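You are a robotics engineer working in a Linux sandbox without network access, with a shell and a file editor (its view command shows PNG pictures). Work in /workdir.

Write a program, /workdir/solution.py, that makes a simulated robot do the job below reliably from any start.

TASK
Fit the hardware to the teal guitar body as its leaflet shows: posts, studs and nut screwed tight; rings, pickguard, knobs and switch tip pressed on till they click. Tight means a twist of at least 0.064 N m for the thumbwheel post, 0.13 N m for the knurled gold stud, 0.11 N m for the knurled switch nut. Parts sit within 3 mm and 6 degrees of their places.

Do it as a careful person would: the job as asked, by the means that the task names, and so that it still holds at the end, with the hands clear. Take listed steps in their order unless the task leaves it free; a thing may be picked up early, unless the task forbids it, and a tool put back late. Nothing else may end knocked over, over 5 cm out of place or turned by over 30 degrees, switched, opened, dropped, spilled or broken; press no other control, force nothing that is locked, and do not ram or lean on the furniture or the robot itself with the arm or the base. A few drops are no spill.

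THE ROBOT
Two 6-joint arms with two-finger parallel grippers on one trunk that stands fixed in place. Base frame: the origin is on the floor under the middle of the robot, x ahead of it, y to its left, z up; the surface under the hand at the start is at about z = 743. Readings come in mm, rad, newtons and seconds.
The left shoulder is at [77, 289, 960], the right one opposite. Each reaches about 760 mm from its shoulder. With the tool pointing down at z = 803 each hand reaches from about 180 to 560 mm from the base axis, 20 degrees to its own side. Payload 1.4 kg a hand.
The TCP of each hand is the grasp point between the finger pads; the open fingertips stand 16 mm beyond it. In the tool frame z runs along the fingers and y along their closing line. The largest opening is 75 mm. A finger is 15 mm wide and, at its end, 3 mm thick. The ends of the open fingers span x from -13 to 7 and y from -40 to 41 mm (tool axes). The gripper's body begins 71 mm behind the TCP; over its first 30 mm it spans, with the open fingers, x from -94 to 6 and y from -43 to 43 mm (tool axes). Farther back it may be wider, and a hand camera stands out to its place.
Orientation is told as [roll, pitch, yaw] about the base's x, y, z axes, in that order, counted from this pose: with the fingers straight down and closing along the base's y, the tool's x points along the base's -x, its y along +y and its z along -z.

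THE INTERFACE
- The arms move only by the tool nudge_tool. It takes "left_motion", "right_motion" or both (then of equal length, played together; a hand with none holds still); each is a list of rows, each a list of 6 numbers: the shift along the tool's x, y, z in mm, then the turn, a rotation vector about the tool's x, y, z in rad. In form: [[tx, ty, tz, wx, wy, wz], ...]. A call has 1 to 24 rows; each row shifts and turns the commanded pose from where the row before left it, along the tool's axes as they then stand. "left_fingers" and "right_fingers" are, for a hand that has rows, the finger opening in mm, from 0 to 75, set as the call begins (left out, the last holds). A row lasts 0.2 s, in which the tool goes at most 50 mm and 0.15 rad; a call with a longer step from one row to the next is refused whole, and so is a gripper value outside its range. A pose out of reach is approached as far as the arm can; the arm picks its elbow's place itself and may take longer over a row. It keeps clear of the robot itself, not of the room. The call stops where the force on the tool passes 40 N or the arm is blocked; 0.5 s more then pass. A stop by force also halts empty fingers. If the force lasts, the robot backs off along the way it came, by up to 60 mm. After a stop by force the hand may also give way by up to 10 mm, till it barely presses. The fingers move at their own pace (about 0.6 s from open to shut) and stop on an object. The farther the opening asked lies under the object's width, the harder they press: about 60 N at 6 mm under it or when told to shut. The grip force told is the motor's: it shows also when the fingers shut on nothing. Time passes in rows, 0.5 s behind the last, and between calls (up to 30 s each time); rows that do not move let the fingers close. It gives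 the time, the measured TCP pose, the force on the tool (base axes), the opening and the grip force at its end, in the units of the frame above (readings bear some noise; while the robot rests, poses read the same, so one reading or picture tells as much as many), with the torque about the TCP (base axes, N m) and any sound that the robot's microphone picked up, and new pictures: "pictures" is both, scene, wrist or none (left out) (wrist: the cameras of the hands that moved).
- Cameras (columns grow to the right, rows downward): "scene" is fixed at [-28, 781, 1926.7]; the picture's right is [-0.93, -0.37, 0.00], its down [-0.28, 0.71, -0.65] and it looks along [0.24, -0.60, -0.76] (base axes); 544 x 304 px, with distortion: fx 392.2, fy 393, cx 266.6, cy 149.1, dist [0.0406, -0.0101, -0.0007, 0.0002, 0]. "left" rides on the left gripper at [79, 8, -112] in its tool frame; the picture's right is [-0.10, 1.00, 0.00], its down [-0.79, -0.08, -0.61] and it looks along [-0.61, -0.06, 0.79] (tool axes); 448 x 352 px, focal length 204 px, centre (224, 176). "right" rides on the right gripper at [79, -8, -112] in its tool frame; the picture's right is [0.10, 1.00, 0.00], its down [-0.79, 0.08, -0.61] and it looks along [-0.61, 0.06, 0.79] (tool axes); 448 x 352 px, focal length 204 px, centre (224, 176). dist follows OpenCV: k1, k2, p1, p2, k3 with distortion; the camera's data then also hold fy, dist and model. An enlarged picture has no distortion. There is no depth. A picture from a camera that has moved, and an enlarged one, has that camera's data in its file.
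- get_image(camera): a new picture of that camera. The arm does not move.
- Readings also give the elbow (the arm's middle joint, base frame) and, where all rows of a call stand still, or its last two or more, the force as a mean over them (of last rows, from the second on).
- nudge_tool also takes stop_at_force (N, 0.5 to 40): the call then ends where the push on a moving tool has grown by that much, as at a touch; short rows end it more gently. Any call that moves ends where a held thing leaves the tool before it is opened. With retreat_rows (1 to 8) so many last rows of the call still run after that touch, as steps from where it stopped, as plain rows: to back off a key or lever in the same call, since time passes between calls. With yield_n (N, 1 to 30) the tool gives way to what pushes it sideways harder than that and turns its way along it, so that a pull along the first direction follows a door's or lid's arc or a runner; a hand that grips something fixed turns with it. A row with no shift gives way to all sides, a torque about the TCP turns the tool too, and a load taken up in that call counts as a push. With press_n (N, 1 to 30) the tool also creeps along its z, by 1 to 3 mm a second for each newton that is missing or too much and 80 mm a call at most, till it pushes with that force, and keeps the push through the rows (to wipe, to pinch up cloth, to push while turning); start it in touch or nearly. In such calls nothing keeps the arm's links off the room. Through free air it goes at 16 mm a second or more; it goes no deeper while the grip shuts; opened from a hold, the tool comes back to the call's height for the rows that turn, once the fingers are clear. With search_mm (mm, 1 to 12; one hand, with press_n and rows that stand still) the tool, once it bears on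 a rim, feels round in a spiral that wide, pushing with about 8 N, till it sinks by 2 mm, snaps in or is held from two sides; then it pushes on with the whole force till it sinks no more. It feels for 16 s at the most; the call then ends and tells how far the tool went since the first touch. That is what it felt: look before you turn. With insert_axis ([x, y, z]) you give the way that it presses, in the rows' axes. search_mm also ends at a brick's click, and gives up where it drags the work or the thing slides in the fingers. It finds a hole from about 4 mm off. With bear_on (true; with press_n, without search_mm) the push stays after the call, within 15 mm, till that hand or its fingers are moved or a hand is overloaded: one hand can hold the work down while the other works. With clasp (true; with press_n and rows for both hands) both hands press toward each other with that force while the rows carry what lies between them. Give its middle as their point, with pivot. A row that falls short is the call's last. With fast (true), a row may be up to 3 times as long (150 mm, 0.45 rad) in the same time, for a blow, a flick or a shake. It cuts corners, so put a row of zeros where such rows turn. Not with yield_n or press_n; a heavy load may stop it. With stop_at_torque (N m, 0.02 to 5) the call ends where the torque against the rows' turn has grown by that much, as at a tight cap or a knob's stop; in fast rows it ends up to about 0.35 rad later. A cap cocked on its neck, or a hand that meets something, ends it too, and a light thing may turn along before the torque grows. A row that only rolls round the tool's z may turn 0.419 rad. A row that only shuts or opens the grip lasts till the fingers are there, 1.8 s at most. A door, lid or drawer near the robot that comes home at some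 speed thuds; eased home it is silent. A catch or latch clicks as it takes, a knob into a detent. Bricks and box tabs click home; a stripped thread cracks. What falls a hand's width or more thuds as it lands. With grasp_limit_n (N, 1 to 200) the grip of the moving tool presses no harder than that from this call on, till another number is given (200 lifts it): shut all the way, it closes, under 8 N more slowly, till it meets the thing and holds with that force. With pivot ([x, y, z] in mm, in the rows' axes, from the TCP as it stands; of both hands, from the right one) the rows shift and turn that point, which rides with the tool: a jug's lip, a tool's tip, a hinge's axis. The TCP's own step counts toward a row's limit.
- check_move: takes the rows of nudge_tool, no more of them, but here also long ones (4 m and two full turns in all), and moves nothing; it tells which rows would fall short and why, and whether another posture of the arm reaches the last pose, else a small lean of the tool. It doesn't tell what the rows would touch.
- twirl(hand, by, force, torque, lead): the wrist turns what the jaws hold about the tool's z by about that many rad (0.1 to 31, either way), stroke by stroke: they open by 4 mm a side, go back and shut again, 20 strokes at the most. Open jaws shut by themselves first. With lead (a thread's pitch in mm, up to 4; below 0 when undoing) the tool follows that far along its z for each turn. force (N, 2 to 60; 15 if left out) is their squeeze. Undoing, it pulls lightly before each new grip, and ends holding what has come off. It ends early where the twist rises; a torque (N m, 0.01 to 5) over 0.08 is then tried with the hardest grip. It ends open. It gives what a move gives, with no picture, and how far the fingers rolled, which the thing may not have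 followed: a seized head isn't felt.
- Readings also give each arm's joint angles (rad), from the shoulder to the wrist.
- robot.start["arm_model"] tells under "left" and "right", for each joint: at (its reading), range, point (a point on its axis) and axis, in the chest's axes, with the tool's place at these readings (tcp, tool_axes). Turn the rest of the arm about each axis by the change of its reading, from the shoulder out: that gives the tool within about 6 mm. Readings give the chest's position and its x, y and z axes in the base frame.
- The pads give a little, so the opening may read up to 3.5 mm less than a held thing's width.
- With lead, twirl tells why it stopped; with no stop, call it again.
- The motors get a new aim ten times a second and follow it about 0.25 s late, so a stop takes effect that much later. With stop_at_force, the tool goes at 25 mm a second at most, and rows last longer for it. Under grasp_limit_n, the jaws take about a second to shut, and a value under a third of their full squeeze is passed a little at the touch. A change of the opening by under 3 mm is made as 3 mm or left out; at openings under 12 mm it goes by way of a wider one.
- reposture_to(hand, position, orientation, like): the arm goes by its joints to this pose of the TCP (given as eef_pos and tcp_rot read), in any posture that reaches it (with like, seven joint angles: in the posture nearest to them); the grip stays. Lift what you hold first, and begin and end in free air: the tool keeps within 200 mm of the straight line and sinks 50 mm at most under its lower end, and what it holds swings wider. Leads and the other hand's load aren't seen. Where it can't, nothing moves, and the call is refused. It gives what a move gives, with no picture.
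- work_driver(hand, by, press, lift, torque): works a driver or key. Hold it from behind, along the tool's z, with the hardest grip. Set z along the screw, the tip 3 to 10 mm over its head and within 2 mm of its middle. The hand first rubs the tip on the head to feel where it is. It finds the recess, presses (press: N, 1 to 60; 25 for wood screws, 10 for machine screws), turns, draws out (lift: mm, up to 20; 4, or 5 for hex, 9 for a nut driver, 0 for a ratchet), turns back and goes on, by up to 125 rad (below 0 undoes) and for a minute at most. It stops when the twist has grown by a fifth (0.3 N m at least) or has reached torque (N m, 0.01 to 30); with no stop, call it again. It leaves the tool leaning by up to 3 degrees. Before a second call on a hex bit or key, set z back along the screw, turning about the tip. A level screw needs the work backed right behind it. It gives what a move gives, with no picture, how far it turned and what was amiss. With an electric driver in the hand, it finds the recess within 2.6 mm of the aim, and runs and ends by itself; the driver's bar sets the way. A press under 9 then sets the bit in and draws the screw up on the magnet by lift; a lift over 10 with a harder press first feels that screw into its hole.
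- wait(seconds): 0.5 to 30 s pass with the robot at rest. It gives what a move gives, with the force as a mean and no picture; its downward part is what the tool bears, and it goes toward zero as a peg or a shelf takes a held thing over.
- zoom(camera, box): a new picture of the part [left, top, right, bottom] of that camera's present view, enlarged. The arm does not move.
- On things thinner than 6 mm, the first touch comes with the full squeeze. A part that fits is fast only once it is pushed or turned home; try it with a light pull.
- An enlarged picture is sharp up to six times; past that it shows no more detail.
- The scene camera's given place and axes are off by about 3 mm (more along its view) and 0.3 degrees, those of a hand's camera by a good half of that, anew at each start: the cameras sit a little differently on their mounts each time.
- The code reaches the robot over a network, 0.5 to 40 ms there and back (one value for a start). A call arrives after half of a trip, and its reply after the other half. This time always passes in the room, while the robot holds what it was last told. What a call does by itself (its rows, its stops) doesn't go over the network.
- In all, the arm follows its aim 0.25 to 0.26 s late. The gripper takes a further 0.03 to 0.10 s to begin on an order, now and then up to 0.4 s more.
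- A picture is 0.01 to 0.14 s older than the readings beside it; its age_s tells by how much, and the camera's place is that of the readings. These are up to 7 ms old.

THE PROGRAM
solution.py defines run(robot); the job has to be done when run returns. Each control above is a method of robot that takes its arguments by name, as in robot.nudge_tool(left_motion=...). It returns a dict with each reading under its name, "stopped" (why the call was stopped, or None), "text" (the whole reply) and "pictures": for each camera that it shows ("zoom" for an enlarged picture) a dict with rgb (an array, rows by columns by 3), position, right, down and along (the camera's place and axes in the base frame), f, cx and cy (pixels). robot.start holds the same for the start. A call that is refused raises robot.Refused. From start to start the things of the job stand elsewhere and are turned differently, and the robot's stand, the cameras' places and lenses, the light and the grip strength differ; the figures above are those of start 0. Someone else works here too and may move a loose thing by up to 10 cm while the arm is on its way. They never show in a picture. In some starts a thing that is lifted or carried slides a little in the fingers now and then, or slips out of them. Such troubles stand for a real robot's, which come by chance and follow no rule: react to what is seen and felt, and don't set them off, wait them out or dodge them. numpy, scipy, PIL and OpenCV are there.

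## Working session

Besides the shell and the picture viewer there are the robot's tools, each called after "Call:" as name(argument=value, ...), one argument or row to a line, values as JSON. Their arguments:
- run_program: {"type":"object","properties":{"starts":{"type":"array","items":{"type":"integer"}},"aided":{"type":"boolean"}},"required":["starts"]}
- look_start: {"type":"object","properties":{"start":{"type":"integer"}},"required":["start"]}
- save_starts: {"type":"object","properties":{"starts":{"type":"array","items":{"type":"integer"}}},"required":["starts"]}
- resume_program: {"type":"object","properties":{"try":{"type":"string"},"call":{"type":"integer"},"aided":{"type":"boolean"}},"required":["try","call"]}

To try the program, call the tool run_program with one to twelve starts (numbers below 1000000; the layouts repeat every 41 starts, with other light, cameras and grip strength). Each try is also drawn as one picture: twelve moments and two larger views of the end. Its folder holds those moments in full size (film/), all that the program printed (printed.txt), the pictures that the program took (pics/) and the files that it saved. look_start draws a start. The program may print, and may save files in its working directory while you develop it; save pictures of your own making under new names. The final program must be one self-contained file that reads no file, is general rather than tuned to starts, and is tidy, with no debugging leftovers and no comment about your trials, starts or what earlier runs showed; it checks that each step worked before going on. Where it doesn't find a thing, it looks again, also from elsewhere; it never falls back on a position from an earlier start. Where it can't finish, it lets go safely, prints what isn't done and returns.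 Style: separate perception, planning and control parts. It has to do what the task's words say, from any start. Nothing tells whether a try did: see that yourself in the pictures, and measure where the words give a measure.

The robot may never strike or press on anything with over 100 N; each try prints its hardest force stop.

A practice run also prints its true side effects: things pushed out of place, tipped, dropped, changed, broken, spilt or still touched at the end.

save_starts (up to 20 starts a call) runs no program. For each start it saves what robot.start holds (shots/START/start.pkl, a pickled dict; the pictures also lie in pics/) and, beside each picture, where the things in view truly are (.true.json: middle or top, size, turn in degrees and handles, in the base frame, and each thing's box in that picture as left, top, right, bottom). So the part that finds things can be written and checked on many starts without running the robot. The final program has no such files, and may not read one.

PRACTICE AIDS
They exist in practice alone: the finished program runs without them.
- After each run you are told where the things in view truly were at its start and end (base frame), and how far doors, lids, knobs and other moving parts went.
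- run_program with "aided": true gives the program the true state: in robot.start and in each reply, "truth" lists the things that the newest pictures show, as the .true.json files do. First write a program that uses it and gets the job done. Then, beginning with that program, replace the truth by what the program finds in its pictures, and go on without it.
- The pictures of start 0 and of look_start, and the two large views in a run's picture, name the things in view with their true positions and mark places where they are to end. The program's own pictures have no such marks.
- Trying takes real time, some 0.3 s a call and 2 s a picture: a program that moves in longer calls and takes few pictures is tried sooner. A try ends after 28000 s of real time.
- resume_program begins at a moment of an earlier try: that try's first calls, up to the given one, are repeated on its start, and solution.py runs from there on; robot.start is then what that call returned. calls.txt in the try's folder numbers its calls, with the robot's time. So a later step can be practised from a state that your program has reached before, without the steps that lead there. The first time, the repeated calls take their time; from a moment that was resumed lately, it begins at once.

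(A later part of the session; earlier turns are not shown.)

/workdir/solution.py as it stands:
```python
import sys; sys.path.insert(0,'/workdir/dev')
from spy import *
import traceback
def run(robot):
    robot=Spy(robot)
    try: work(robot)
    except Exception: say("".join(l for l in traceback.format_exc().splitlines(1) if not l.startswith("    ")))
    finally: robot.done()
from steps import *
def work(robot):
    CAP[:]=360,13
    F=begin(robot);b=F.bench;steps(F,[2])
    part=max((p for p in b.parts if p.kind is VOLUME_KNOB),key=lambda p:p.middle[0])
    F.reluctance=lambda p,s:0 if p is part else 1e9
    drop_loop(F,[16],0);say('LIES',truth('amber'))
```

```bash
cd /workdir; for s in 250 209; do echo "### $s"; grep -A70 "===== 16" runs/048_start$s/notes.txt | grep -v "attitude\|settle" | cut -c1-150 | head -32; done | head -c 7000; for s in 86 127 168 332; do echo "### $s"; grep -A170 "===== 16" runs/048_start$s/notes.txt | grep "nip\|straddled\|towed\|assigned\|TROUBLE\|CRASH\|LIES\|plan \|drag" | cut -c1-150 | head -14; done | head -c 6000
```

```text
### 250
[177 181s] ===== 16 amber knob
[177 181s] nip 10.15 0.97 0.12 r 721.5 clear 7.29 [-0.24  1.52  0.45  0.22 -0.02  0.02]
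[180 186s]   part sup 0.94 hue 0.29 merit 0.67 moved [ 3.48 -5.72  1.05] lean 0.0 z 738.12
[180 186s] nip 15.24 0.97 0.32 r 726.36 clear 7.29 [-0.25  1.52  0.45  0.22 -0.02  0.02]
[181 188s]    stoop [ -2.23  -5.88 -29.26] [  1.48  11.83  -0.75 -11.88] [-1.45  0.23  0.5 ]
[182 189s]    stoop [ -2.52  -4.28 -15.5 ] [ -1.93  17.08 -13.88   3.14] [ 2.3 -0.4 -1. ]
[183 190s]    stoop [ -3.04  -4.16 -11.66] [ -2.06  34.07 -34.12  19.34] [ 1.3 -1.4  0.6]
[184 192s]    stoop [-1.2  -3.55 -4.46] [ -4.21  30.6  -29.69  13.95] [-5.1  1.3  1.4]
[185 193s]    stoop [-0.5  -1.18  1.58] [-3.64 14.   -7.73  4.06] [-4.1  1.6  1. ]
[186 193s]   part sup 0.9 hue 0.72 merit 0.86 moved [-0.38 -0.64 -0.25] lean 0.0 z 737.87
[186 193s]    stoop [ -0.88  -1.81 -15.15] [-3.64 14.   -7.73  4.06] [-4.1  1.6  1. ]
[187 195s]    stoop [ 0.84 -1.72 -5.69] [-4.41 10.83  0.97 -8.59] [0.8 0.9 0.7]
[188 196s]    stoop [ 1.06  0.23 -3.  ] [ -2.81   8.52  10.28 -19.36] [-3.4  1.9  0.6]
[189 197s]    stoop [ 0.21  0.49 -2.84] [ -2.38  15.63   3.04 -15.75] [-1.1  0.7  1.5]
[190 199s]    stoop [-1.84  1.06 -2.79] [ -2.01  -2.85  39.12 -29.66] [-3.3  0.8  0.9]
[191 200s]    stoop [-0.25  0.7   1.91] [-2.67  7.39  6.42 -1.36] [0.3 0.  0.9]
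[192 200s]  straddled [-7.48  1.31  9.1 ] 0.97 [0.3 0.  0.9]
[194 204s]  towed 17.9 [ 3.1 -0.3 -0.5] [-42.41  11.84   5.54]
[208 212s]   assigned amber knob 0.94 [773.72 104.52 745.55] 0.01
[208 212s] nip inf 0.7 -0.1 r 740.01 clear 17.39 [-0.25   nan   nan   nan -0.02  0.02]
[208 212s] drag amber knob 24.65 [-21.2   15.05   0.  ] tilt 1.08 side 0.63 [ 0.04  0.06 18.53]
[212 219s]   part sup 0.95 hue 0.47 merit 0.77 moved [-1.46 -2.28  0.08] lean 0.0 z 737.91
[212 219s] nip inf 0.7 -0.1 r 739.21 clear 21.39 [-0.25   nan   nan   nan -0.02  0.02]
[212 219s] drag amber knob 16.75 [-21.15  15.12   0.  ] tilt 0.96 side -0.82 [-0.   -0.   15.57]
[217 228s]   part sup 0.89 hue 0.86 merit 0.89 moved [ 1.   -0.54 -0.19] lean 0.0 z 737.71
[219 234s]  dragged [ 5.2 -1.4  1.8] [-24.51  11.88  -6.32]
[233 243s]   assigned amber knob 0.94 [773.58 104.12 746.12] 0.01
[233 243s] nip inf 0.7 -0.1 r 739.98 clear 17.39 [-0.25   nan   nan   nan -0.02  0.02]
[233 243s] drag amber knob 26.7 [-25.07   6.88   0.  ] tilt 1.08 side 0.63 [ 0.06  0.06 18.55]
[237 250s]   part sup 0.95 hue 0.45 merit 0.77 moved [-1.76 -1.91 -1.11] lean 0.0 z 737.28
[237 250s] nip inf 0.7 -0.1 r 738.79 clear 21.39 [-0.25   nan   nan   nan -0.02  0.02]
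[237 250s] drag amber knob 18.61 [-14.68  21.46   0.  ] tilt 0.96 side 0.82 [-0.   -0.   15.57]
### 209
[203 215s] ===== 16 amber knob
[203 215s] nip 10.97 0.97 0.16 r 722.65 clear 7.29 [-0.24  1.53  0.44  0.22 -0.02  0.02]
[206 220s]   part sup 0.92 hue 0.72 merit 0.88 moved [ 1.6  -7.65  1.24] lean 0.0 z 737.54
[206 220s] nip 14.68 0.97 0.3 r 726.21 clear 7.29 [-0.25  1.53  0.44  0.22 -0.02  0.02]
[207 221s]    stoop [ -3.82  -8.48 -24.98] [  0.42  -4.71  15.08 -12.34] [ 1.02 -0.27  0.1 ]
[208 222s]    stoop [ -4.45  -8.31 -21.06] [ -3.15  14.11   3.43 -10.19] [-1.8  0.6  0.8]
[209 224s]    stoop [ -2.8   -4.83 -11.65] [ -4.32  26.2  -17.67   5.77] [-2.4  0.7  0.7]
[210 225s]    stoop [-1.87 -1.4  -6.98] [ -3.51  28.36 -18.62   9.37] [ 0.9 -0.6  1.1]
[211 226s]    stoop [0.43 0.05 1.51] [ -2.14  21.15 -17.2   11.35] [-3.1  0.3  1.7]
[212 226s]   part sup 0.89 hue 0.72 merit 0.85 moved [-0.1  -0.18  0.31] lean 0.0 z 737.85
[212 226s]    stoop [  0.32  -0.14 -14.66] [ -2.14  21.15 -17.2   11.35] [-3.1  0.3  1.7]
[213 228s]    stoop [ 1.74 -0.34 -2.49] [ -2.56   2.47  14.55 -16.57] [-3.   1.2  1.6]
[214 230s]    stoop [ 0.22  0.02 -0.78] [ -2.89  -1.58  19.44 -12.46] [-5.   1.9  2.6]
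[215 230s]  straddled [-7.54  1.63 11.78] 0.96 [-5.   1.9  2.6]
[217 234s]  towed 18.1 [ 3.4 -0.6 -1.1] [-41.38  11.14   8.  ]
[231 242s]   assigned amber knob 0.91 [764.93 106.23 744.4 ] 0.01
[231 242s] nip 24.7 0.99 0.34 r 731.07 clear 3.04 [-0.25  1.53  0.45  0.18 -0.02  0.02]
[234 246s]   part sup 0.91 hue 0.72 merit 0.86 moved [-2.37 -2.97  1.97] lean 0.01 z 738.64
[234 246s] nip 21.19 0.98 0.34 r 729.59 clear 4.74 [-0.25  1.53  0.45  0.2  -0.02  0.02]
[235 248s]    stoop [ -4.19  -2.82 -24.11] [-3.43  0.68 -5.79  6.29] [ 1.58 -0.69 -0.26]
[236 249s]    stoop [ -3.44  -0.61 -19.55] [ -3.38  26.56 -32.    22.58] [ 2.7 -0.1  0.8]
[237 251s]    stoop [-0.55 -1.74 -5.78] [ -3.77  18.78 -25.38  12.84] [-6.5  2.  -0.2]
[238 252s]    stoop [-1.4   0.92 -7.54] [-1.9  17.96 -7.79  1.3 ] [-3.2  0.6  0.8]
[239 254s]    stoop [-0.94  0.82 -2.39] [-3.52  8.34  8.21 -5.35] [-6.2  1.5  1.6]
[240 255s]    stoop [-0.65  0.74 -0.26] [ -1.11  -0.35  23.21 -12.23] [-2.4  0.7  0.3]
[241 255s]   part sup 0.88 hue 0.72 merit 0.84 moved [ 0.26  0.97 -0.52] lean 0.0 z 738.12
[241 255s]    stoop [ -0.39   1.71 -17.29] [ -1.11  -0.35  23.21 -12.23] [-2.4  0.7  0.3]
[242 256s]    stoop [  0.94   1.34 -10.4 ] [-1.72 22.18 -9.26  0.51] [-1.9 -0.6  0.4]
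[243 258s]    stoop [ 1.26  1.25 -3.97] [ -0.5   12.64   8.97 -17.34] [-1.7  1.1  0.9]
[244 259s]    stoop [1.32 0.86 0.72] [ 0.46 13.06 -2.82 -6.52] [1.  0.3 0. ]
[245 259s]  straddled [-9.53  1.22 10.28] 0.98 [1.  0.3 0. ]
[247 263s]  towed 18.1 [ 3.1 -1.4 -1.4] [-40.74  11.51   6.19]
### 86
[182 186s] nip 11.79 0.97 0.2 r 723.28 clear 7.29 [-0.24  1.53  0.45  0.21 -0.02  0.02]
[185 192s] nip 15.98 0.97 0.34 r 726.93 clear 7.29 [-0.25  1.52  0.45  0.22 -0.02  0.02]
[196 204s]  straddled [-8.59  2.01 10.92] 0.96 [1.3 0.2 0.3]
[198 209s]  towed 17.9 [ 3.1 -0.3 -0.7] [-44.39  12.04   5.25]
[212 216s]   assigned amber knob 0.9 [762.86 106.19 743.74] 0.01
[212 216s] nip 20.55 0.98 0.32 r 729.09 clear 4.74 [-0.25  1.54  0.43  0.2  -0.02  0.02]
[215 222s] nip 21.91 0.99 0.32 r 729.91 clear 3.89 [-0.25  1.53  0.45  0.2  -0.02  0.02]
[227 236s]  straddled [-7.93  1.33 10.14] 0.99 [ 0.6 -0.1 -0.6]
[229 240s]  towed 17.9 [ 3.3 -1.9 -1. ] [-45.02  12.4    2.8 ]
[243 248s]   assigned amber knob 0.87 [791.86  96.42 744.22] 0.01
[243 248s] nip inf 0.7 -0.1 r 759.65 clear -14.61 [-0.25   nan   nan   nan -0.02  0.02]
[243 248s] drag amber knob inf [-14.67  21.47   0.  ] tilt 0.29 side -0.29 [ 0.08  0.01 15.6 ]
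[243 248s] TROUBLE the hands have no way to move the amber knob [('get', 65), ('fetch', 175), ('draw_nearer', 187), ('draw_nearer', 192), ('plan_drag'
[261 269s]   assigned amber knob 0.86 [791.32  94.43 745.17] 0.01
### 127
[187 185s] nip 14.62 0.97 0.3 r 725.94 clear 7.29 [-0.24  1.52  0.45  0.22 -0.02  0.02]
[190 190s] nip 15.24 0.97 0.32 r 726.3 clear 7.29 [-0.25  1.52  0.45  0.22 -0.02  0.02]
[200 201s]  straddled [-9.6   2.43  6.94] 0.96 [ 3.6  0.4 -1.4]
[202 206s]  towed 18.0 [ 2.5 -1.3 -0.9] [-42.65  10.62   6.38]
[216 214s]   assigned amber knob 0.94 [760.93 106.53 744.73] 0.01
[216 214s] nip 16.03 0.97 0.34 r 727.14 clear 7.29 [-0.25  1.53  0.44  0.23 -0.02  0.02]
[221 219s] nip 19.59 0.98 0.32 r 728.34 clear 5.59 [-0.25  1.53  0.44  0.21 -0.02  0.02]
[229 227s]  straddled [-8.43  1.39 12.28] 0.97 [ 1.3 -0.6 -0.2]
[231 232s]  towed 18.0 [ 2.8 -1.2 -2. ] [-41.88  11.8    6.15]
[245 240s]   assigned amber knob 0.94 [762.23 105.73 745.33] 0.01
[245 240s] nip 19.88 0.98 0.3 r 728.61 clear 4.74 [-0.25  1.53  0.44  0.2  -0.02  0.02]
[248 244s] nip 19.3 0.98 0.28 r 728.27 clear 4.74 [-0.25  1.53  0.44  0.21 -0.02  0.02]
[259 257s]  straddled [-8.52  1.92 10.89] 0.99 [-6.7  1.4  2.3]
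[261 261s]  towed 18.0 [ 3.7 -1.5 -2.4] [-41.97  12.2    5.89]
### 168
[219 227s] nip 12.82 0.97 0.24 r 724.33 clear 7.29 [-0.24  1.52  0.45  0.22 -0.02  0.02]
[222 232s] nip 15.94 0.97 0.34 r 726.87 clear 7.29 [-0.25  1.52  0.45  0.22 -0.02  0.02]
[231 241s]  straddled [-10.61   2.78   5.29] 0.96 [ 0.5 -0.2  0.5]
[233 246s]  towed 18.0 [ 2.9 -0.2 -1.7] [-42.35  11.63   8.32]
[247 253s]   assigned amber knob 0.94 [763.36 106.16 744.55] 0.01
[247 253s] nip 21.21 0.98 0.34 r 729.58 clear 4.74 [-0.24  1.53  0.44  0.2  -0.02  0.02]
[250 258s] nip 20.55 0.98 0.32 r 729.18 clear 4.74 [-0.25  1.53  0.44  0.21 -0.02  0.02]
[260 269s]  straddled [-7.63  0.74 11.09] 0.98 [-0.1  0.7  0.2]
[262 273s]  towed 18.0 [ 5.2 -1.1 -2.6] [-42.36  11.65   6.37]
[276 281s]   assigned amber knob 0.94 [779.45 101.18 744.35] 0.01
[276 281s] nip inf 0.7 -0.1 r 746.41 clear 25.39 [-0.25   nan   nan   nan -0.02  0.02]
[276 281s] drag amber knob inf [-14.71  21.44   0.  ] tilt 0.3 side -0.29 [ 0.03  0.03 15.55]
[276 281s] TROUBLE the hands have no way to move the amber knob [('get', 65), ('fetch', 175), ('draw_nearer', 187), ('draw_nearer', 192), ('plan_drag'
[294 302s]   assigned amber knob 0.87 [778.64 100.56 745.13] 0.01
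### 332
[182 183s] nip 9.28 0.95 0.18 r 720.25 clear 9.84 [-0.24  1.53  0.44  0.24 -0.02  0.03]
[185 188s] nip 18.62 0.98 0.26 r 727.38 clear 4.74 [-0.25  1.52  0.45  0.2  -0.02  0.03]
[194 198s]  straddled [-7.18  1.54 11.39] 0.97 [0.1 0.3 0.1]
[196 202s]  towed 18.1 [ 3.4 -0.7 -0.9] [-43.38  12.16   5.61]
[210 210s]   assigned amber knob 0.94 [783.37 100.1  745.21] 0.0
[210 210s] nip inf 0.7 -0.1 r 750.48 clear 5.39 [-0.25   nan   nan   nan -0.02  0.03]
[210 210s] drag amber knob inf [-14.71  21.44   0.  ] tilt 0.3 side -0.29 [ 0.02  0.03 15.54]
[210 210s] TROUBLE the hands have no way to move the amber knob [('get', 65), ('fetch', 175), ('draw_nearer', 187), ('draw_nearer', 192), ('plan_drag'
[228 230s]   assigned amber knob 0.84 [784.19  98.83 743.51] 0.0
[228 230s] nip inf 0.7 -0.1 r 751.61 clear 5.39 [-0.25   nan   nan   nan -0.02  0.03]
[228 230s] drag amber knob inf [-14.68  21.46   0.  ] tilt 0.3 side -0.3 [-0.02 -0.02 15.53]
[228 230s] TROUBLE the hands have no way to move the amber knob [('get', 65), ('fetch', 175), ('draw_nearer', 187), ('draw_nearer', 192), ('plan_drag'
[246 252s]   assigned amber knob 0.77 [782.86 100.08 745.06] 0.0
[246 252s] nip inf 0.7 -0.1 r 750.0 clear 9.39 [-0.25   nan   nan   nan -0.02  0.03]
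```

```bash
cd /workdir && cp solution_v046.py solution.py && cmp solution.py solution_v046.py && echo restored && wc -l solution.py && ls && ls src src_bak_046
```

```text
restored
2955 solution.py
dev
mont.py
pics
runs
shots
solution.py
solution_v046.py
src
src_bak1
src_bak_046
src_bak_ctx10
src_bak_ctx11
src_bak_ctx12
src_bak_ctx13
src_bak_ctx5
src_bak_ctx6
src_bak_ctx7
src_bak_ctx8
src_bak_ctx9
start0
v
src:
00_head.py
10_geometry.py
15_kinematics.py
20_models.py
30_fitting.py
35_colours.py
37_parts.py
40_bench.py
45_closeup.py
50_planning.py
60_arm.py
70_survey.py
80_skills.py
90_job.py

src_bak_046:
00_head.py
10_geometry.py
15_kinematics.py
20_models.py
30_fitting.py
35_colours.py
37_parts.py
40_bench.py
45_closeup.py
50_planning.py
60_arm.py
70_survey.py
80_skills.py
90_job.py
```

```bash
cd /workdir && mv src src_exp_tow && cp -r src_bak_046 src && grep -n -i -E "open\(|truth|debug|todo|pickle|imwrite|\.save|import |trial|earlier run|start [0-9]|notes" solution.py; python -m pyflakes solution.py 2>/dev/null; grep -n "print(" solution.py; sed -n 1,60p solution.py
```

```text
3:from contextlib import suppress
4:from copy import copy
5:from functools import cache, cached_property
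6:from itertools import product
8:import cv2
9:import numpy as np
10:from scipy.interpolate import CubicSpline
11:from scipy.optimize import least_squares, linear_sum_assignment
12:from scipy.spatial import ConvexHull
13:from scipy.spatial.distance import cdist
14:from scipy.spatial.transform import Rotation
2845:    def reopen(self, kind):
2855:            self.reopen(TAILPIECE)
2860:        seats = self.reopen(STUD)
2863:        self.persist(self.jog, TAILPIECE, *self.reopen(TAILPIECE))
1165:def footprint(outline):
1306:        return footprint(laid_on(self.body, body_rim()))
1375:        bare = grown(shrunk(self.green, 4), 4) | footprint(laid_on(self.body, MAT)) | (known.widened(8) > self.table + 1)
1397:        top = self.body_top() & ~footprint(laid_on(self.body, oblong(330, 96, x=5)))
2769:                print(f"Trying again: {trouble}.")
2950:        print("All the hardware is fitted.")
2952:        print(f"Stopping: {trouble}.")
2953:        print("Not done:", ", ".join(kind.name for kind, _ in STEPS[fitter.done:]))
"""Fit the hardware to the teal guitar body, in the order of its leaflet."""

from contextlib import suppress
from copy import copy
from functools import cache, cached_property
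from itertools import product

import cv2
import numpy as np
from scipy.interpolate import CubicSpline
from scipy.optimize import least_squares, linear_sum_assignment
from scipy.spatial import ConvexHull
from scipy.spatial.distance import cdist
from scipy.spatial.transform import Rotation


class Trouble(Exception):
    """A step did not go as planned."""


class Lost(Trouble):
    """A part is not where it was thought to be."""


# =====================================================================================================
# GEOMETRY: poses are 4 x 4 matrices in mm; shapes are edge samples, convex solids and coloured patches
# =====================================================================================================

X, Y, Z = np.eye(3)


def unit(v):
    v = np.asarray(v, float)
    return v / (np.linalg.norm(v, axis=-1, keepdims=True) + 1e-12)


def length(v):
    return float(np.linalg.norm(v))


def wrap(angle, period=2 * np.pi):
    return (angle + period / 2) % period - period / 2


def shift(*v):
    pose = np.eye(4)
    pose[:3, 3] = np.hstack(v)
    return pose


def turn(vector):
    pose = np.eye(4)
    pose[:3, :3] = cv2.Rodrigues(np.asarray(vector, float))[0]
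    return pose


def turn_about(point, vector):
    return shift(point) @ turn(vector) @ shift(-np.asarray(point))
```

```bash
cd /workdir && cat src/90_job.py; ls runs | tail -40
```

```text
# =====================================================================================================
# THE JOB: the leaflet's steps, each checked and, if need be, tried again
# =====================================================================================================

ATTEMPTS = 10
MISHAPS = Trouble, ValueError, cv2.error    # a fit to a poor picture may also break down in its arithmetic


def lies_on(upper, lower):
    """Whether a loose part rests on another."""
    if upper is lower or upper.pose is None or upper.seat is not None or upper.fast or upper.middle[2] < lower.middle[2] - 2:
        return False
    outlines = [cv2.convexHull(np.float32(part.corners[:, :2])) for part in (upper, lower)]
    return cv2.intersectConvexConvex(*outlines)[0] > 25 and (lean(upper.pose) > lean(lower.pose) + 0.1
                                                             or upper.middle[2] > lower.middle[2] + 2)


class Fitter:
    def __init__(self, robot):
        self.robot = Robot(robot)
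        self.surveyor = Surveyor(self.robot)
        self.done, self.in_hand = 0, None

    @property
    def bench(self):
        return self.robot.bench

    def work(self):
        self.surveyor.calibrate()
        self.surveyor.look_over()
        for kind, seat in STEPS:
            self.do_step(kind, seat)
            self.done += 1

    def do_step(self, kind, seat):
        if kind is STUD and not self.clamped:    # both studs go in before one is turned, to keep the tailpiece in place
            self.persist(self.set_in, STUD, dict(STEPS)[STUD])
        height = self.persist(self.fit_part, kind, seat)
        if kind is STUD and height > 0.6:
            self.bed_tailpiece()

    def persist(self, action, kind, seat):
        """Do something with a part of a kind and a seat; after trouble, look again and try anew."""
        failures = {part: 0 for part in self.bench.parts if part.kind is kind and part.seat is None}
        for attempt in range(ATTEMPTS):
            part = min(failures, key=lambda each: self.reluctance(each, seat) + 1000 * (failures[each] // 3))
            try:
                if attempt and kind is STUD:
                    self.check_tailpiece()
                return action(part, seat)
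            except MISHAPS as trouble:
                print(f"Trying again: {trouble}.")
                say('TROUBLE', trouble, [(f.name, f.lineno) for f in __import__('traceback').extract_tb(trouble.__traceback__)][1:])  #D
                failures[part] += 1
                self.recover()
        raise Trouble(f"a {kind.name} could not be fitted")

    def distance(self, part, seat):
        return length((part.middle - origin(self.bench.body @ seat))[:2])

    def reluctance(self, part, seat):
        """Of parts that are alike, the one that is in the seat already comes first, then one that lies free and near."""
        if part.pose is None:
            return 900
        for kind, other in STEPS:
            if kind is part.kind and self.distance(part, other) < 12:
                return -np.inf if other is seat else np.inf
        return self.distance(part, seat) + 400 * any(lies_on(other, part) for other in self.bench.parts)

    def in_seat(self, part, seat, highest):
        """Whether a part is on its seat's axis, upright, and not higher over it than it may be."""
        offset, kind = inverse(self.bench.body @ seat) @ part.pose, part.kind
        askew = abs(wrap(heading(offset), 2 * np.pi / kind.folds)) * kind.shape.radius if kind.folds else 0
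        return length(offset[:2, 3]) + askew < part.leeway and -5 < offset[2, 3] < highest and lean(offset) < 0.1

    def looks_seated(self, part, seat):
        """Whether a first look, or else both of two more from other sides, show a part in its seat."""
        def agrees(roll):
            Hand(self.robot, self.surveyor.face(part.middle, 230, roll), part).look(seat, 4)
            return self.in_seat(part, seat, part.kind.caught)

        return agrees(0) or (agrees(1.2) and agrees(-1.2))

    def set_in(self, part, seat):
        """Put a part into its seat, unless it is there already; one that clicks is pressed home."""
        kind, self.in_hand = part.kind, part
        if part.pose is None:
            self.surveyor.look_for(part)
        seated = self.distance(part, seat) < 20 and self.looks_seated(part, seat)
        part.fast = part.fast and self.distance(part, seat) < 8
        if not part.fast and (kind.clicks or kind in HUMBUCKERS or not seated):
            hand = self.fetch(part, seat)
            turned = hand.bring(seat)
            try:
                hand.insert(turned)
            finally:
                part.fast = kind.clicks and hand.arm.clicked
            hand.let_go()
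            hand.look(turned, 3)
        if not self.in_seat(part, seat, kind.caught if kind.torque else part.leeway):
            raise Trouble(f"the {kind.name} is not in its seat")

    def tighten(self, part, seat):
        """A stud that still stands high is first turned with the fingers over the tailpiece, where they have more room."""
        self.in_hand, part.fast = part, True
        for rise in (5, 0) if part.kind is STUD and not self.in_seat(part, seat, 4.5) else (0,):
            sweep = best_sweep(self.robot.arms, rise, self.bench, part, seat)
            hand = Hand(self.robot, sweep.arm, part)
            say('sweep', sweep.arm.side, rise, sweep.tilt, sweep.ahead, sweep.first - sweep.last)  #D
            hand.screw(seat, sweep)
        hand.look(seat, 3)
        if not self.in_seat(part, seat, part.leeway):
            raise Trouble(f"the {part.kind.name} is not screwed home")

    def fit_part(self, part, seat):
        """Put a part into its seat and make it fast; tell how high over the seat it seems to be."""
        self.set_in(part, seat)
        if part.kind is STUD:
            self.check_tailpiece()
        if part.kind.torque:
            self.tighten(part, seat)
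        height = (inverse(self.bench.body @ seat) @ part.pose)[2, 3]
        self.bench.set_seat(part, seat)
        return height

    @property
    def clamped(self):
        return any(part.kind is STUD and part.fast for part in self.bench.parts)

    def reopen(self, kind):
        """Take the fitted parts of a kind as not yet done; tell their seats."""
        fitted = {part: part.seat for part in self.bench.parts if part.kind is kind and part.seat is not None}
        for part in fitted:
            self.bench.set_seat(part, None)
        return list(fitted.values())

    def check_tailpiece(self):
        """Till a stud clamps it, the tailpiece lies on two low bushings and is easily knocked off them."""
        if not self.clamped:
            self.reopen(TAILPIECE)
            self.persist(self.fit_part, TAILPIECE, dict(STEPS)[TAILPIECE])

    def bed_tailpiece(self):
        """A stud that is tight too high clamps the tailpiece on top of its bushings: ease the studs and jog it down."""
        seats = self.reopen(STUD)
        for seat in seats:
            self.persist(self.slacken, STUD, seat)
        self.persist(self.jog, TAILPIECE, *self.reopen(TAILPIECE))
        for seat in seats:
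            self.persist(self.fit_part, STUD, seat)

    def slacken(self, part, seat):
        self.in_hand, sweep = part, best_sweep(self.robot.arms, 0, self.bench, part, seat)
        Hand(self.robot, sweep.arm, part).slacken(seat, sweep)

    def jog(self, part, seat):
        move = self.approach(part, seat)
        if move is not None:
            hand = Hand(self.robot, move.arm, part)
            hand.seize(move.grasp, move.width)
            turned = seat @ turn(Z * np.pi * round(heading(hand.look(seat, 3)) / np.pi))
            hand.rub(turned, part.kind.entries[0], 2.5)
            hand.press(turned, 7)
            hand.let_go()
        self.bench.set_seat(part, seat)

    def fetch(self, part, seat):
        """Get a part into a hand that can fit it or, with no seat given, only out of the way."""
        for other in self.bench.parts:
            if seat is not None and lies_on(other, part):
                self.fetch(other, None)
        for _ in range(7):
            move = self.approach(part, seat)
            if move is None:
                self.draw_nearer(part)
                continue
            hand = Hand(self.robot, move.arm, part)
            hand.take(move.grasp, move.width)
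            if not move.last:
                hand.put_down(move.target)
            if move.last or seat is None:
                return hand
        raise Trouble(f"the {part.kind.name} does not get to its place")

    def draw_nearer(self, part):
        before = part.middle
        way = Hand(self.robot, nearest_of(self.robot.arms, before), part).draw_nearer()
        self.surveyor.look_for(part)
        part.snags = part.snags + [unit(way)] if (part.middle - before) @ unit(way) < 2.5 else []

    def approach(self, part, seat):
        """Plan a part's next move and go there, till what is seen from close by bears the plan out."""
        self.in_hand, before = part, None
        for _ in range(3):
            move = next_move(self.bench, self.robot.arms, part, None if seat is None else self.bench.body @ seat)
            if move is None or (before is not None and move.like(before)):
                break
            Hand(self.robot, move.arm, part).approach(move.grasp, move.width)
            before = move
        return move

    def free_hands(self):
        """Put down or let go of whatever is held, and lift the hands clear."""
        for arm in self.robot.arms:
            hand = arm.held and Hand(self.robot, arm, arm.held)
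            if hand and not hand.part.fast and not arm.empty:
                with suppress(Trouble):
                    arm.relax(3)
                    hand.lift(35)
                    hand.put_down(spare_place(self.bench, arm))
            with suppress(Trouble):
                if arm.held:
                    hand.let_go()
                elif arm.tool[2, 3] < BODY_LEVEL + 60:
                    arm.relax(3, opening=arm.opening + 8)
                    arm.glide(within_reach(arm, arm.tool, 40), 8)

    def recover(self):
        self.free_hands()
        with suppress(*MISHAPS):
            self.surveyor.look_at_body()
            self.surveyor.check_on(self.in_hand)

    def stand_clear(self):
        self.free_hands()
        for arm in self.robot.arms:
            with suppress(Trouble):
                self.robot.park(arm)


def run(robot):
    fitter = Fitter(robot)
    try:
        fitter.work()
        print("All the hardware is fitted.")
    except MISHAPS as trouble:
        print(f"Stopping: {trouble}.")
        print("Not done:", ", ".join(kind.name for kind, _ in STEPS[fitter.done:]))
    finally:
        fitter.stand_clear()
044_start208
044_start210
044_start212
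044_start214
044_start216
044_start218
044_start219
044_start222
044_start237
044_start240
044_start245
045_start11
045_start5
045_start7
046_start246
046_start248
046_start250
046_start252
046_start254
046_start256
046_start258
046_start261
046_start262
046_start264
046_start266
046_start268
047_start127
047_start168
047_start209
047_start250
047_start291
047_start332
047_start373
047_start86
048_start127
048_start168
048_start209
048_start250
048_start332
048_start86
```

```bash
cd /workdir && diff -u src_bak_046/80_skills.py src_exp_tow/80_skills.py; diff -u src_bak_046/50_planning.py src_exp_tow/50_planning.py; diff -u src_bak_046/60_arm.py src_exp_tow/60_arm.py; diff -u src_bak_046/90_job.py src_exp_tow/90_job.py; ls -t dev | head -20
```

```text
--- src_bak_046/80_skills.py	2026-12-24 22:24:45.344491571 +0000
+++ src_exp_tow/80_skills.py	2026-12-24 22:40:41.144149309 +0000
@@ -139,16 +139,34 @@
         self.let_go()
         self.sight(10)
 
+    def tow(self, grasp, width):
+        """Nip a part that is almost out of reach, gently lest it be squeezed out, and set it down nearer; tell which way."""
+        arm, part = self.arm, self.part
+        way, part.touched = towing_way(arm, part), True
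+        part.misses.append(grasp)
+        arm.play([arm.aim], picking_opening(part.pose @ grasp, width, self.bench.relief(part)))
+        arm.stoop(shift(Z * (self.depth(grasp) + 8)) @ part.pose @ grasp, PAD)
+        self.sight(5)
+        arm.stoop(part.pose @ grasp, PAD)
+        arm.grip, arm.width = inverse(arm.tool) @ part.pose, width
+        arm.picture_of(apply(arm.tool, FINGERTIP), 30); say(' straddled', six(inverse(part.pose) @ arm.tool @ shift(FINGERTIP.mean(0)))[:3], tilt_of(arm.tool), arm.force)  #D
+        arm.glide(shift(way + Z * TOW_RISE) @ arm.tool, 3, opening=0.72 * width, fingers_first=True, free=False)
+        arm.picture_of(apply(arm.tool, FINGERTIP), 30); say(' towed', arm.opening, arm.force, origin(arm.tool @ arm.grip) - origin(part.pose))  #D
+        self.lower(max((arm.tool @ arm.grip - part.pose)[2, 3], 0) + 7)
+        arm.relax()
+        self.let_go()
+        part.misses.clear()
+        return way
+
     def plan_drag(self):
         cost, start, way = best_drag(self.bench, self.arm, self.part)
         if np.isinf(cost):
             raise Trouble(f"the hands have no way to move the {self.kind.name}")
         return start, way
 
-    def draw_nearer(self):
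-        """Slide a part that cannot well be gripped where it lies along the table with the shut fingertips; tell which way."""
+    def drag(self):
+        """Slide a part along the table with the shut fingertips; tell which way."""
         arm, part = self.arm, self.part
-        self.approach(self.plan_drag()[0], 0)
         start, way = self.plan_drag()
         part.misses.append(start)
         arm.play([arm.aim], 0)
@@ -168,6 +186,13 @@
         self.rise(40)
         return way
 
+    def draw_nearer(self):
+        """Tow or drag a part that cannot well be picked up where it lies; tell which way."""
+        nip, width = best_nip(self.bench, self.arm, self.part), self.kind.grips[0][3]
+        self.approach(*((self.plan_drag()[0], 0) if nip is None else (nip, width)))
+        nip = best_nip(self.bench, self.arm, self.part)
+        return self.drag() if nip is None else self.tow(nip, width)
+
     # ---- fitting; a seat is the fitted part's pose in the body's frame
 
     def offset(self, seat):
--- src_bak_046/50_planning.py	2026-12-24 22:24:45.344153327 +0000
+++ src_exp_tow/50_planning.py	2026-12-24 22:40:30.995783148 +0000
@@ -11,6 +11,7 @@
 TIPPING_COST = 16.0                 # of setting it on an edge and letting it tip over
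 FAR = 450.0                         # from an arm's base: a part beyond this may be hard to reach
 OUTERMOST = 680.0                   # and one beyond this must not be pushed sideways, lest it get out of reach
+TOW_LENGTH, TOW_RISE = 45.0, 5.0    # by which the fingers' ends draw a round part in from there, and lift it meanwhile
 VIEWING_LINE = np.array([0.3, 0, -0.954])    # in the tool's axes: to the camera, from what it sees best
 EYE = np.array([(79.0, 0, -112)])
 HAND_BALLS = np.array([(-42.0, 0, -72), (111, 0, -128), (0, -20, 14), (0, 20, 14)])    # which the robot keeps off itself
@@ -310,6 +311,28 @@
     return min(options, key=lambda option: option[0])
 
 
+def towing_way(arm, part):
+    return TOW_LENGTH * unit((arm.base - part.middle) * (X + Y))
+
+
+def best_nip(bench, arm, part):
+    """The grasp in which the fingers' very ends hold the near side of a round part that stands far out, if it is worth a try."""
+    kind, outward = part.kind, (part.middle - arm.base)[:2]
+    if kind.folds or kind is PLATE or lean(part.pose) > 0.2 or length(outward) < OUTERMOST or len(part.misses + part.snags) > 3:
+        return None
+    width, relief = kind.grips[0][3], bench.relief(part)
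+    height = np.clip(kind.shape.corners[:, 2].max() - 4, kind.floor + 4, kind.floor + 8)
+    tilts, shorts = np.array(list(product(np.arange(0.7, 1.1, 0.005), np.arange(-0.1, 0.35, 0.02)))).T
+    hands = np.array([hand_pose(Z * height - X * short * width, 0, tilt) for tilt, short in zip(tilts, shorts)])
+    tools = shift(origin(part.pose)) @ turn(Z * np.arctan2(*outward[::-1])) @ hands @ shift(-FINGERTIP.mean(0))
+    on_level = shift(Z * (bench.level_at(part.middle) - part.pose[2, 3])) @ tools
+    costs = 40 * (shorts + 0.1) ** 2 + 30 / np.maximum(relief.clearance(carried_by(on_level, BULK_POINTS), 4), 1)
+    for way in (0 * Z, towing_way(arm, part) + Z * TOW_RISE):
+        costs += tightness(arm, shift(way) @ on_level, width + 2 * PICK_GAP, relief, STRETCHED_ELBOW)
+    say('nip', costs.min(), tilts[costs.argmin()], shorts[costs.argmin()], 'r', length(outward), 'clear', relief.clearance(bulk_points(arm, on_level[costs.argmin()]), 4), arm.as_read(backward(arm.base, tools[costs.argmin()])))  #D
+    return inverse(part.pose) @ tools[costs.argmin()] if np.isfinite(costs.min()) else None
+
+
 def handiest(arm, target, relief, fitting):
     """Of the poses that are equal to a target, the one to which the arm best brings the part as it holds it."""
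     kind = arm.held.kind
--- src_bak_046/60_arm.py	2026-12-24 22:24:45.343793253 +0000
+++ src_exp_tow/60_arm.py	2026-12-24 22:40:30.996500664 +0000
@@ -211,6 +211,17 @@
             self.trim = trim
         return length(error)
 
+    def stoop(self, pose, point):
+        """Sink to a pose at full stretch; the elbow's aim is left alone, since there the least shift bends it far."""
+        joints = np.eye(6)[[0, 1, 3]]
+        for _ in range(10):
+            miss = self.miss(pose, point)[:3]
+            say('   stoop', miss, (self.aim - self.motors)[:4] * 1e3, self.force)  #D
+            if miss[2] > -1.3:
+                break
+            turns = np.linalg.solve(jacobian_at(self.base, self.angles, apply(self.tool, point))[:3] @ joints.T, miss)
+            self.play(self.aim + np.outer(0.55 * eased(3), turns @ joints))
+
     def through(self, poses):
         """The angles for a row of poses, of which all but the last may be left out if they are out of reach."""
         path = backward(self.base, np.array(poses))
--- src_bak_046/90_job.py	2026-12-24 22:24:45.344543132 +0000
+++ src_exp_tow/90_job.py	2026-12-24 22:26:05.062685821 +0000
@@ -53,7 +53,7 @@
                 say('TROUBLE', trouble, [(f.name, f.lineno) for f in __import__('traceback').extract_tb(trouble.__traceback__)][1:])  #D
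                 failures[part] += 1
                 self.recover()
-        raise Trouble(f"a {kind.name} could not be fitted")
+        raise Trouble(f"the {kind.name} could not be fitted")
 
     def distance(self, part, seat):
         return length((part.middle - origin(self.bench.body @ seat))[:2])
d152.py
d151.py
d150.py
d139.py
d144.py
e142.py
e141.py
d143.py
e140.py
d142.py
d141.py
d140.py
__pycache__
spy.py
d138.py
d137.py
d136.py
d135.py
d134.py
d133.py
```

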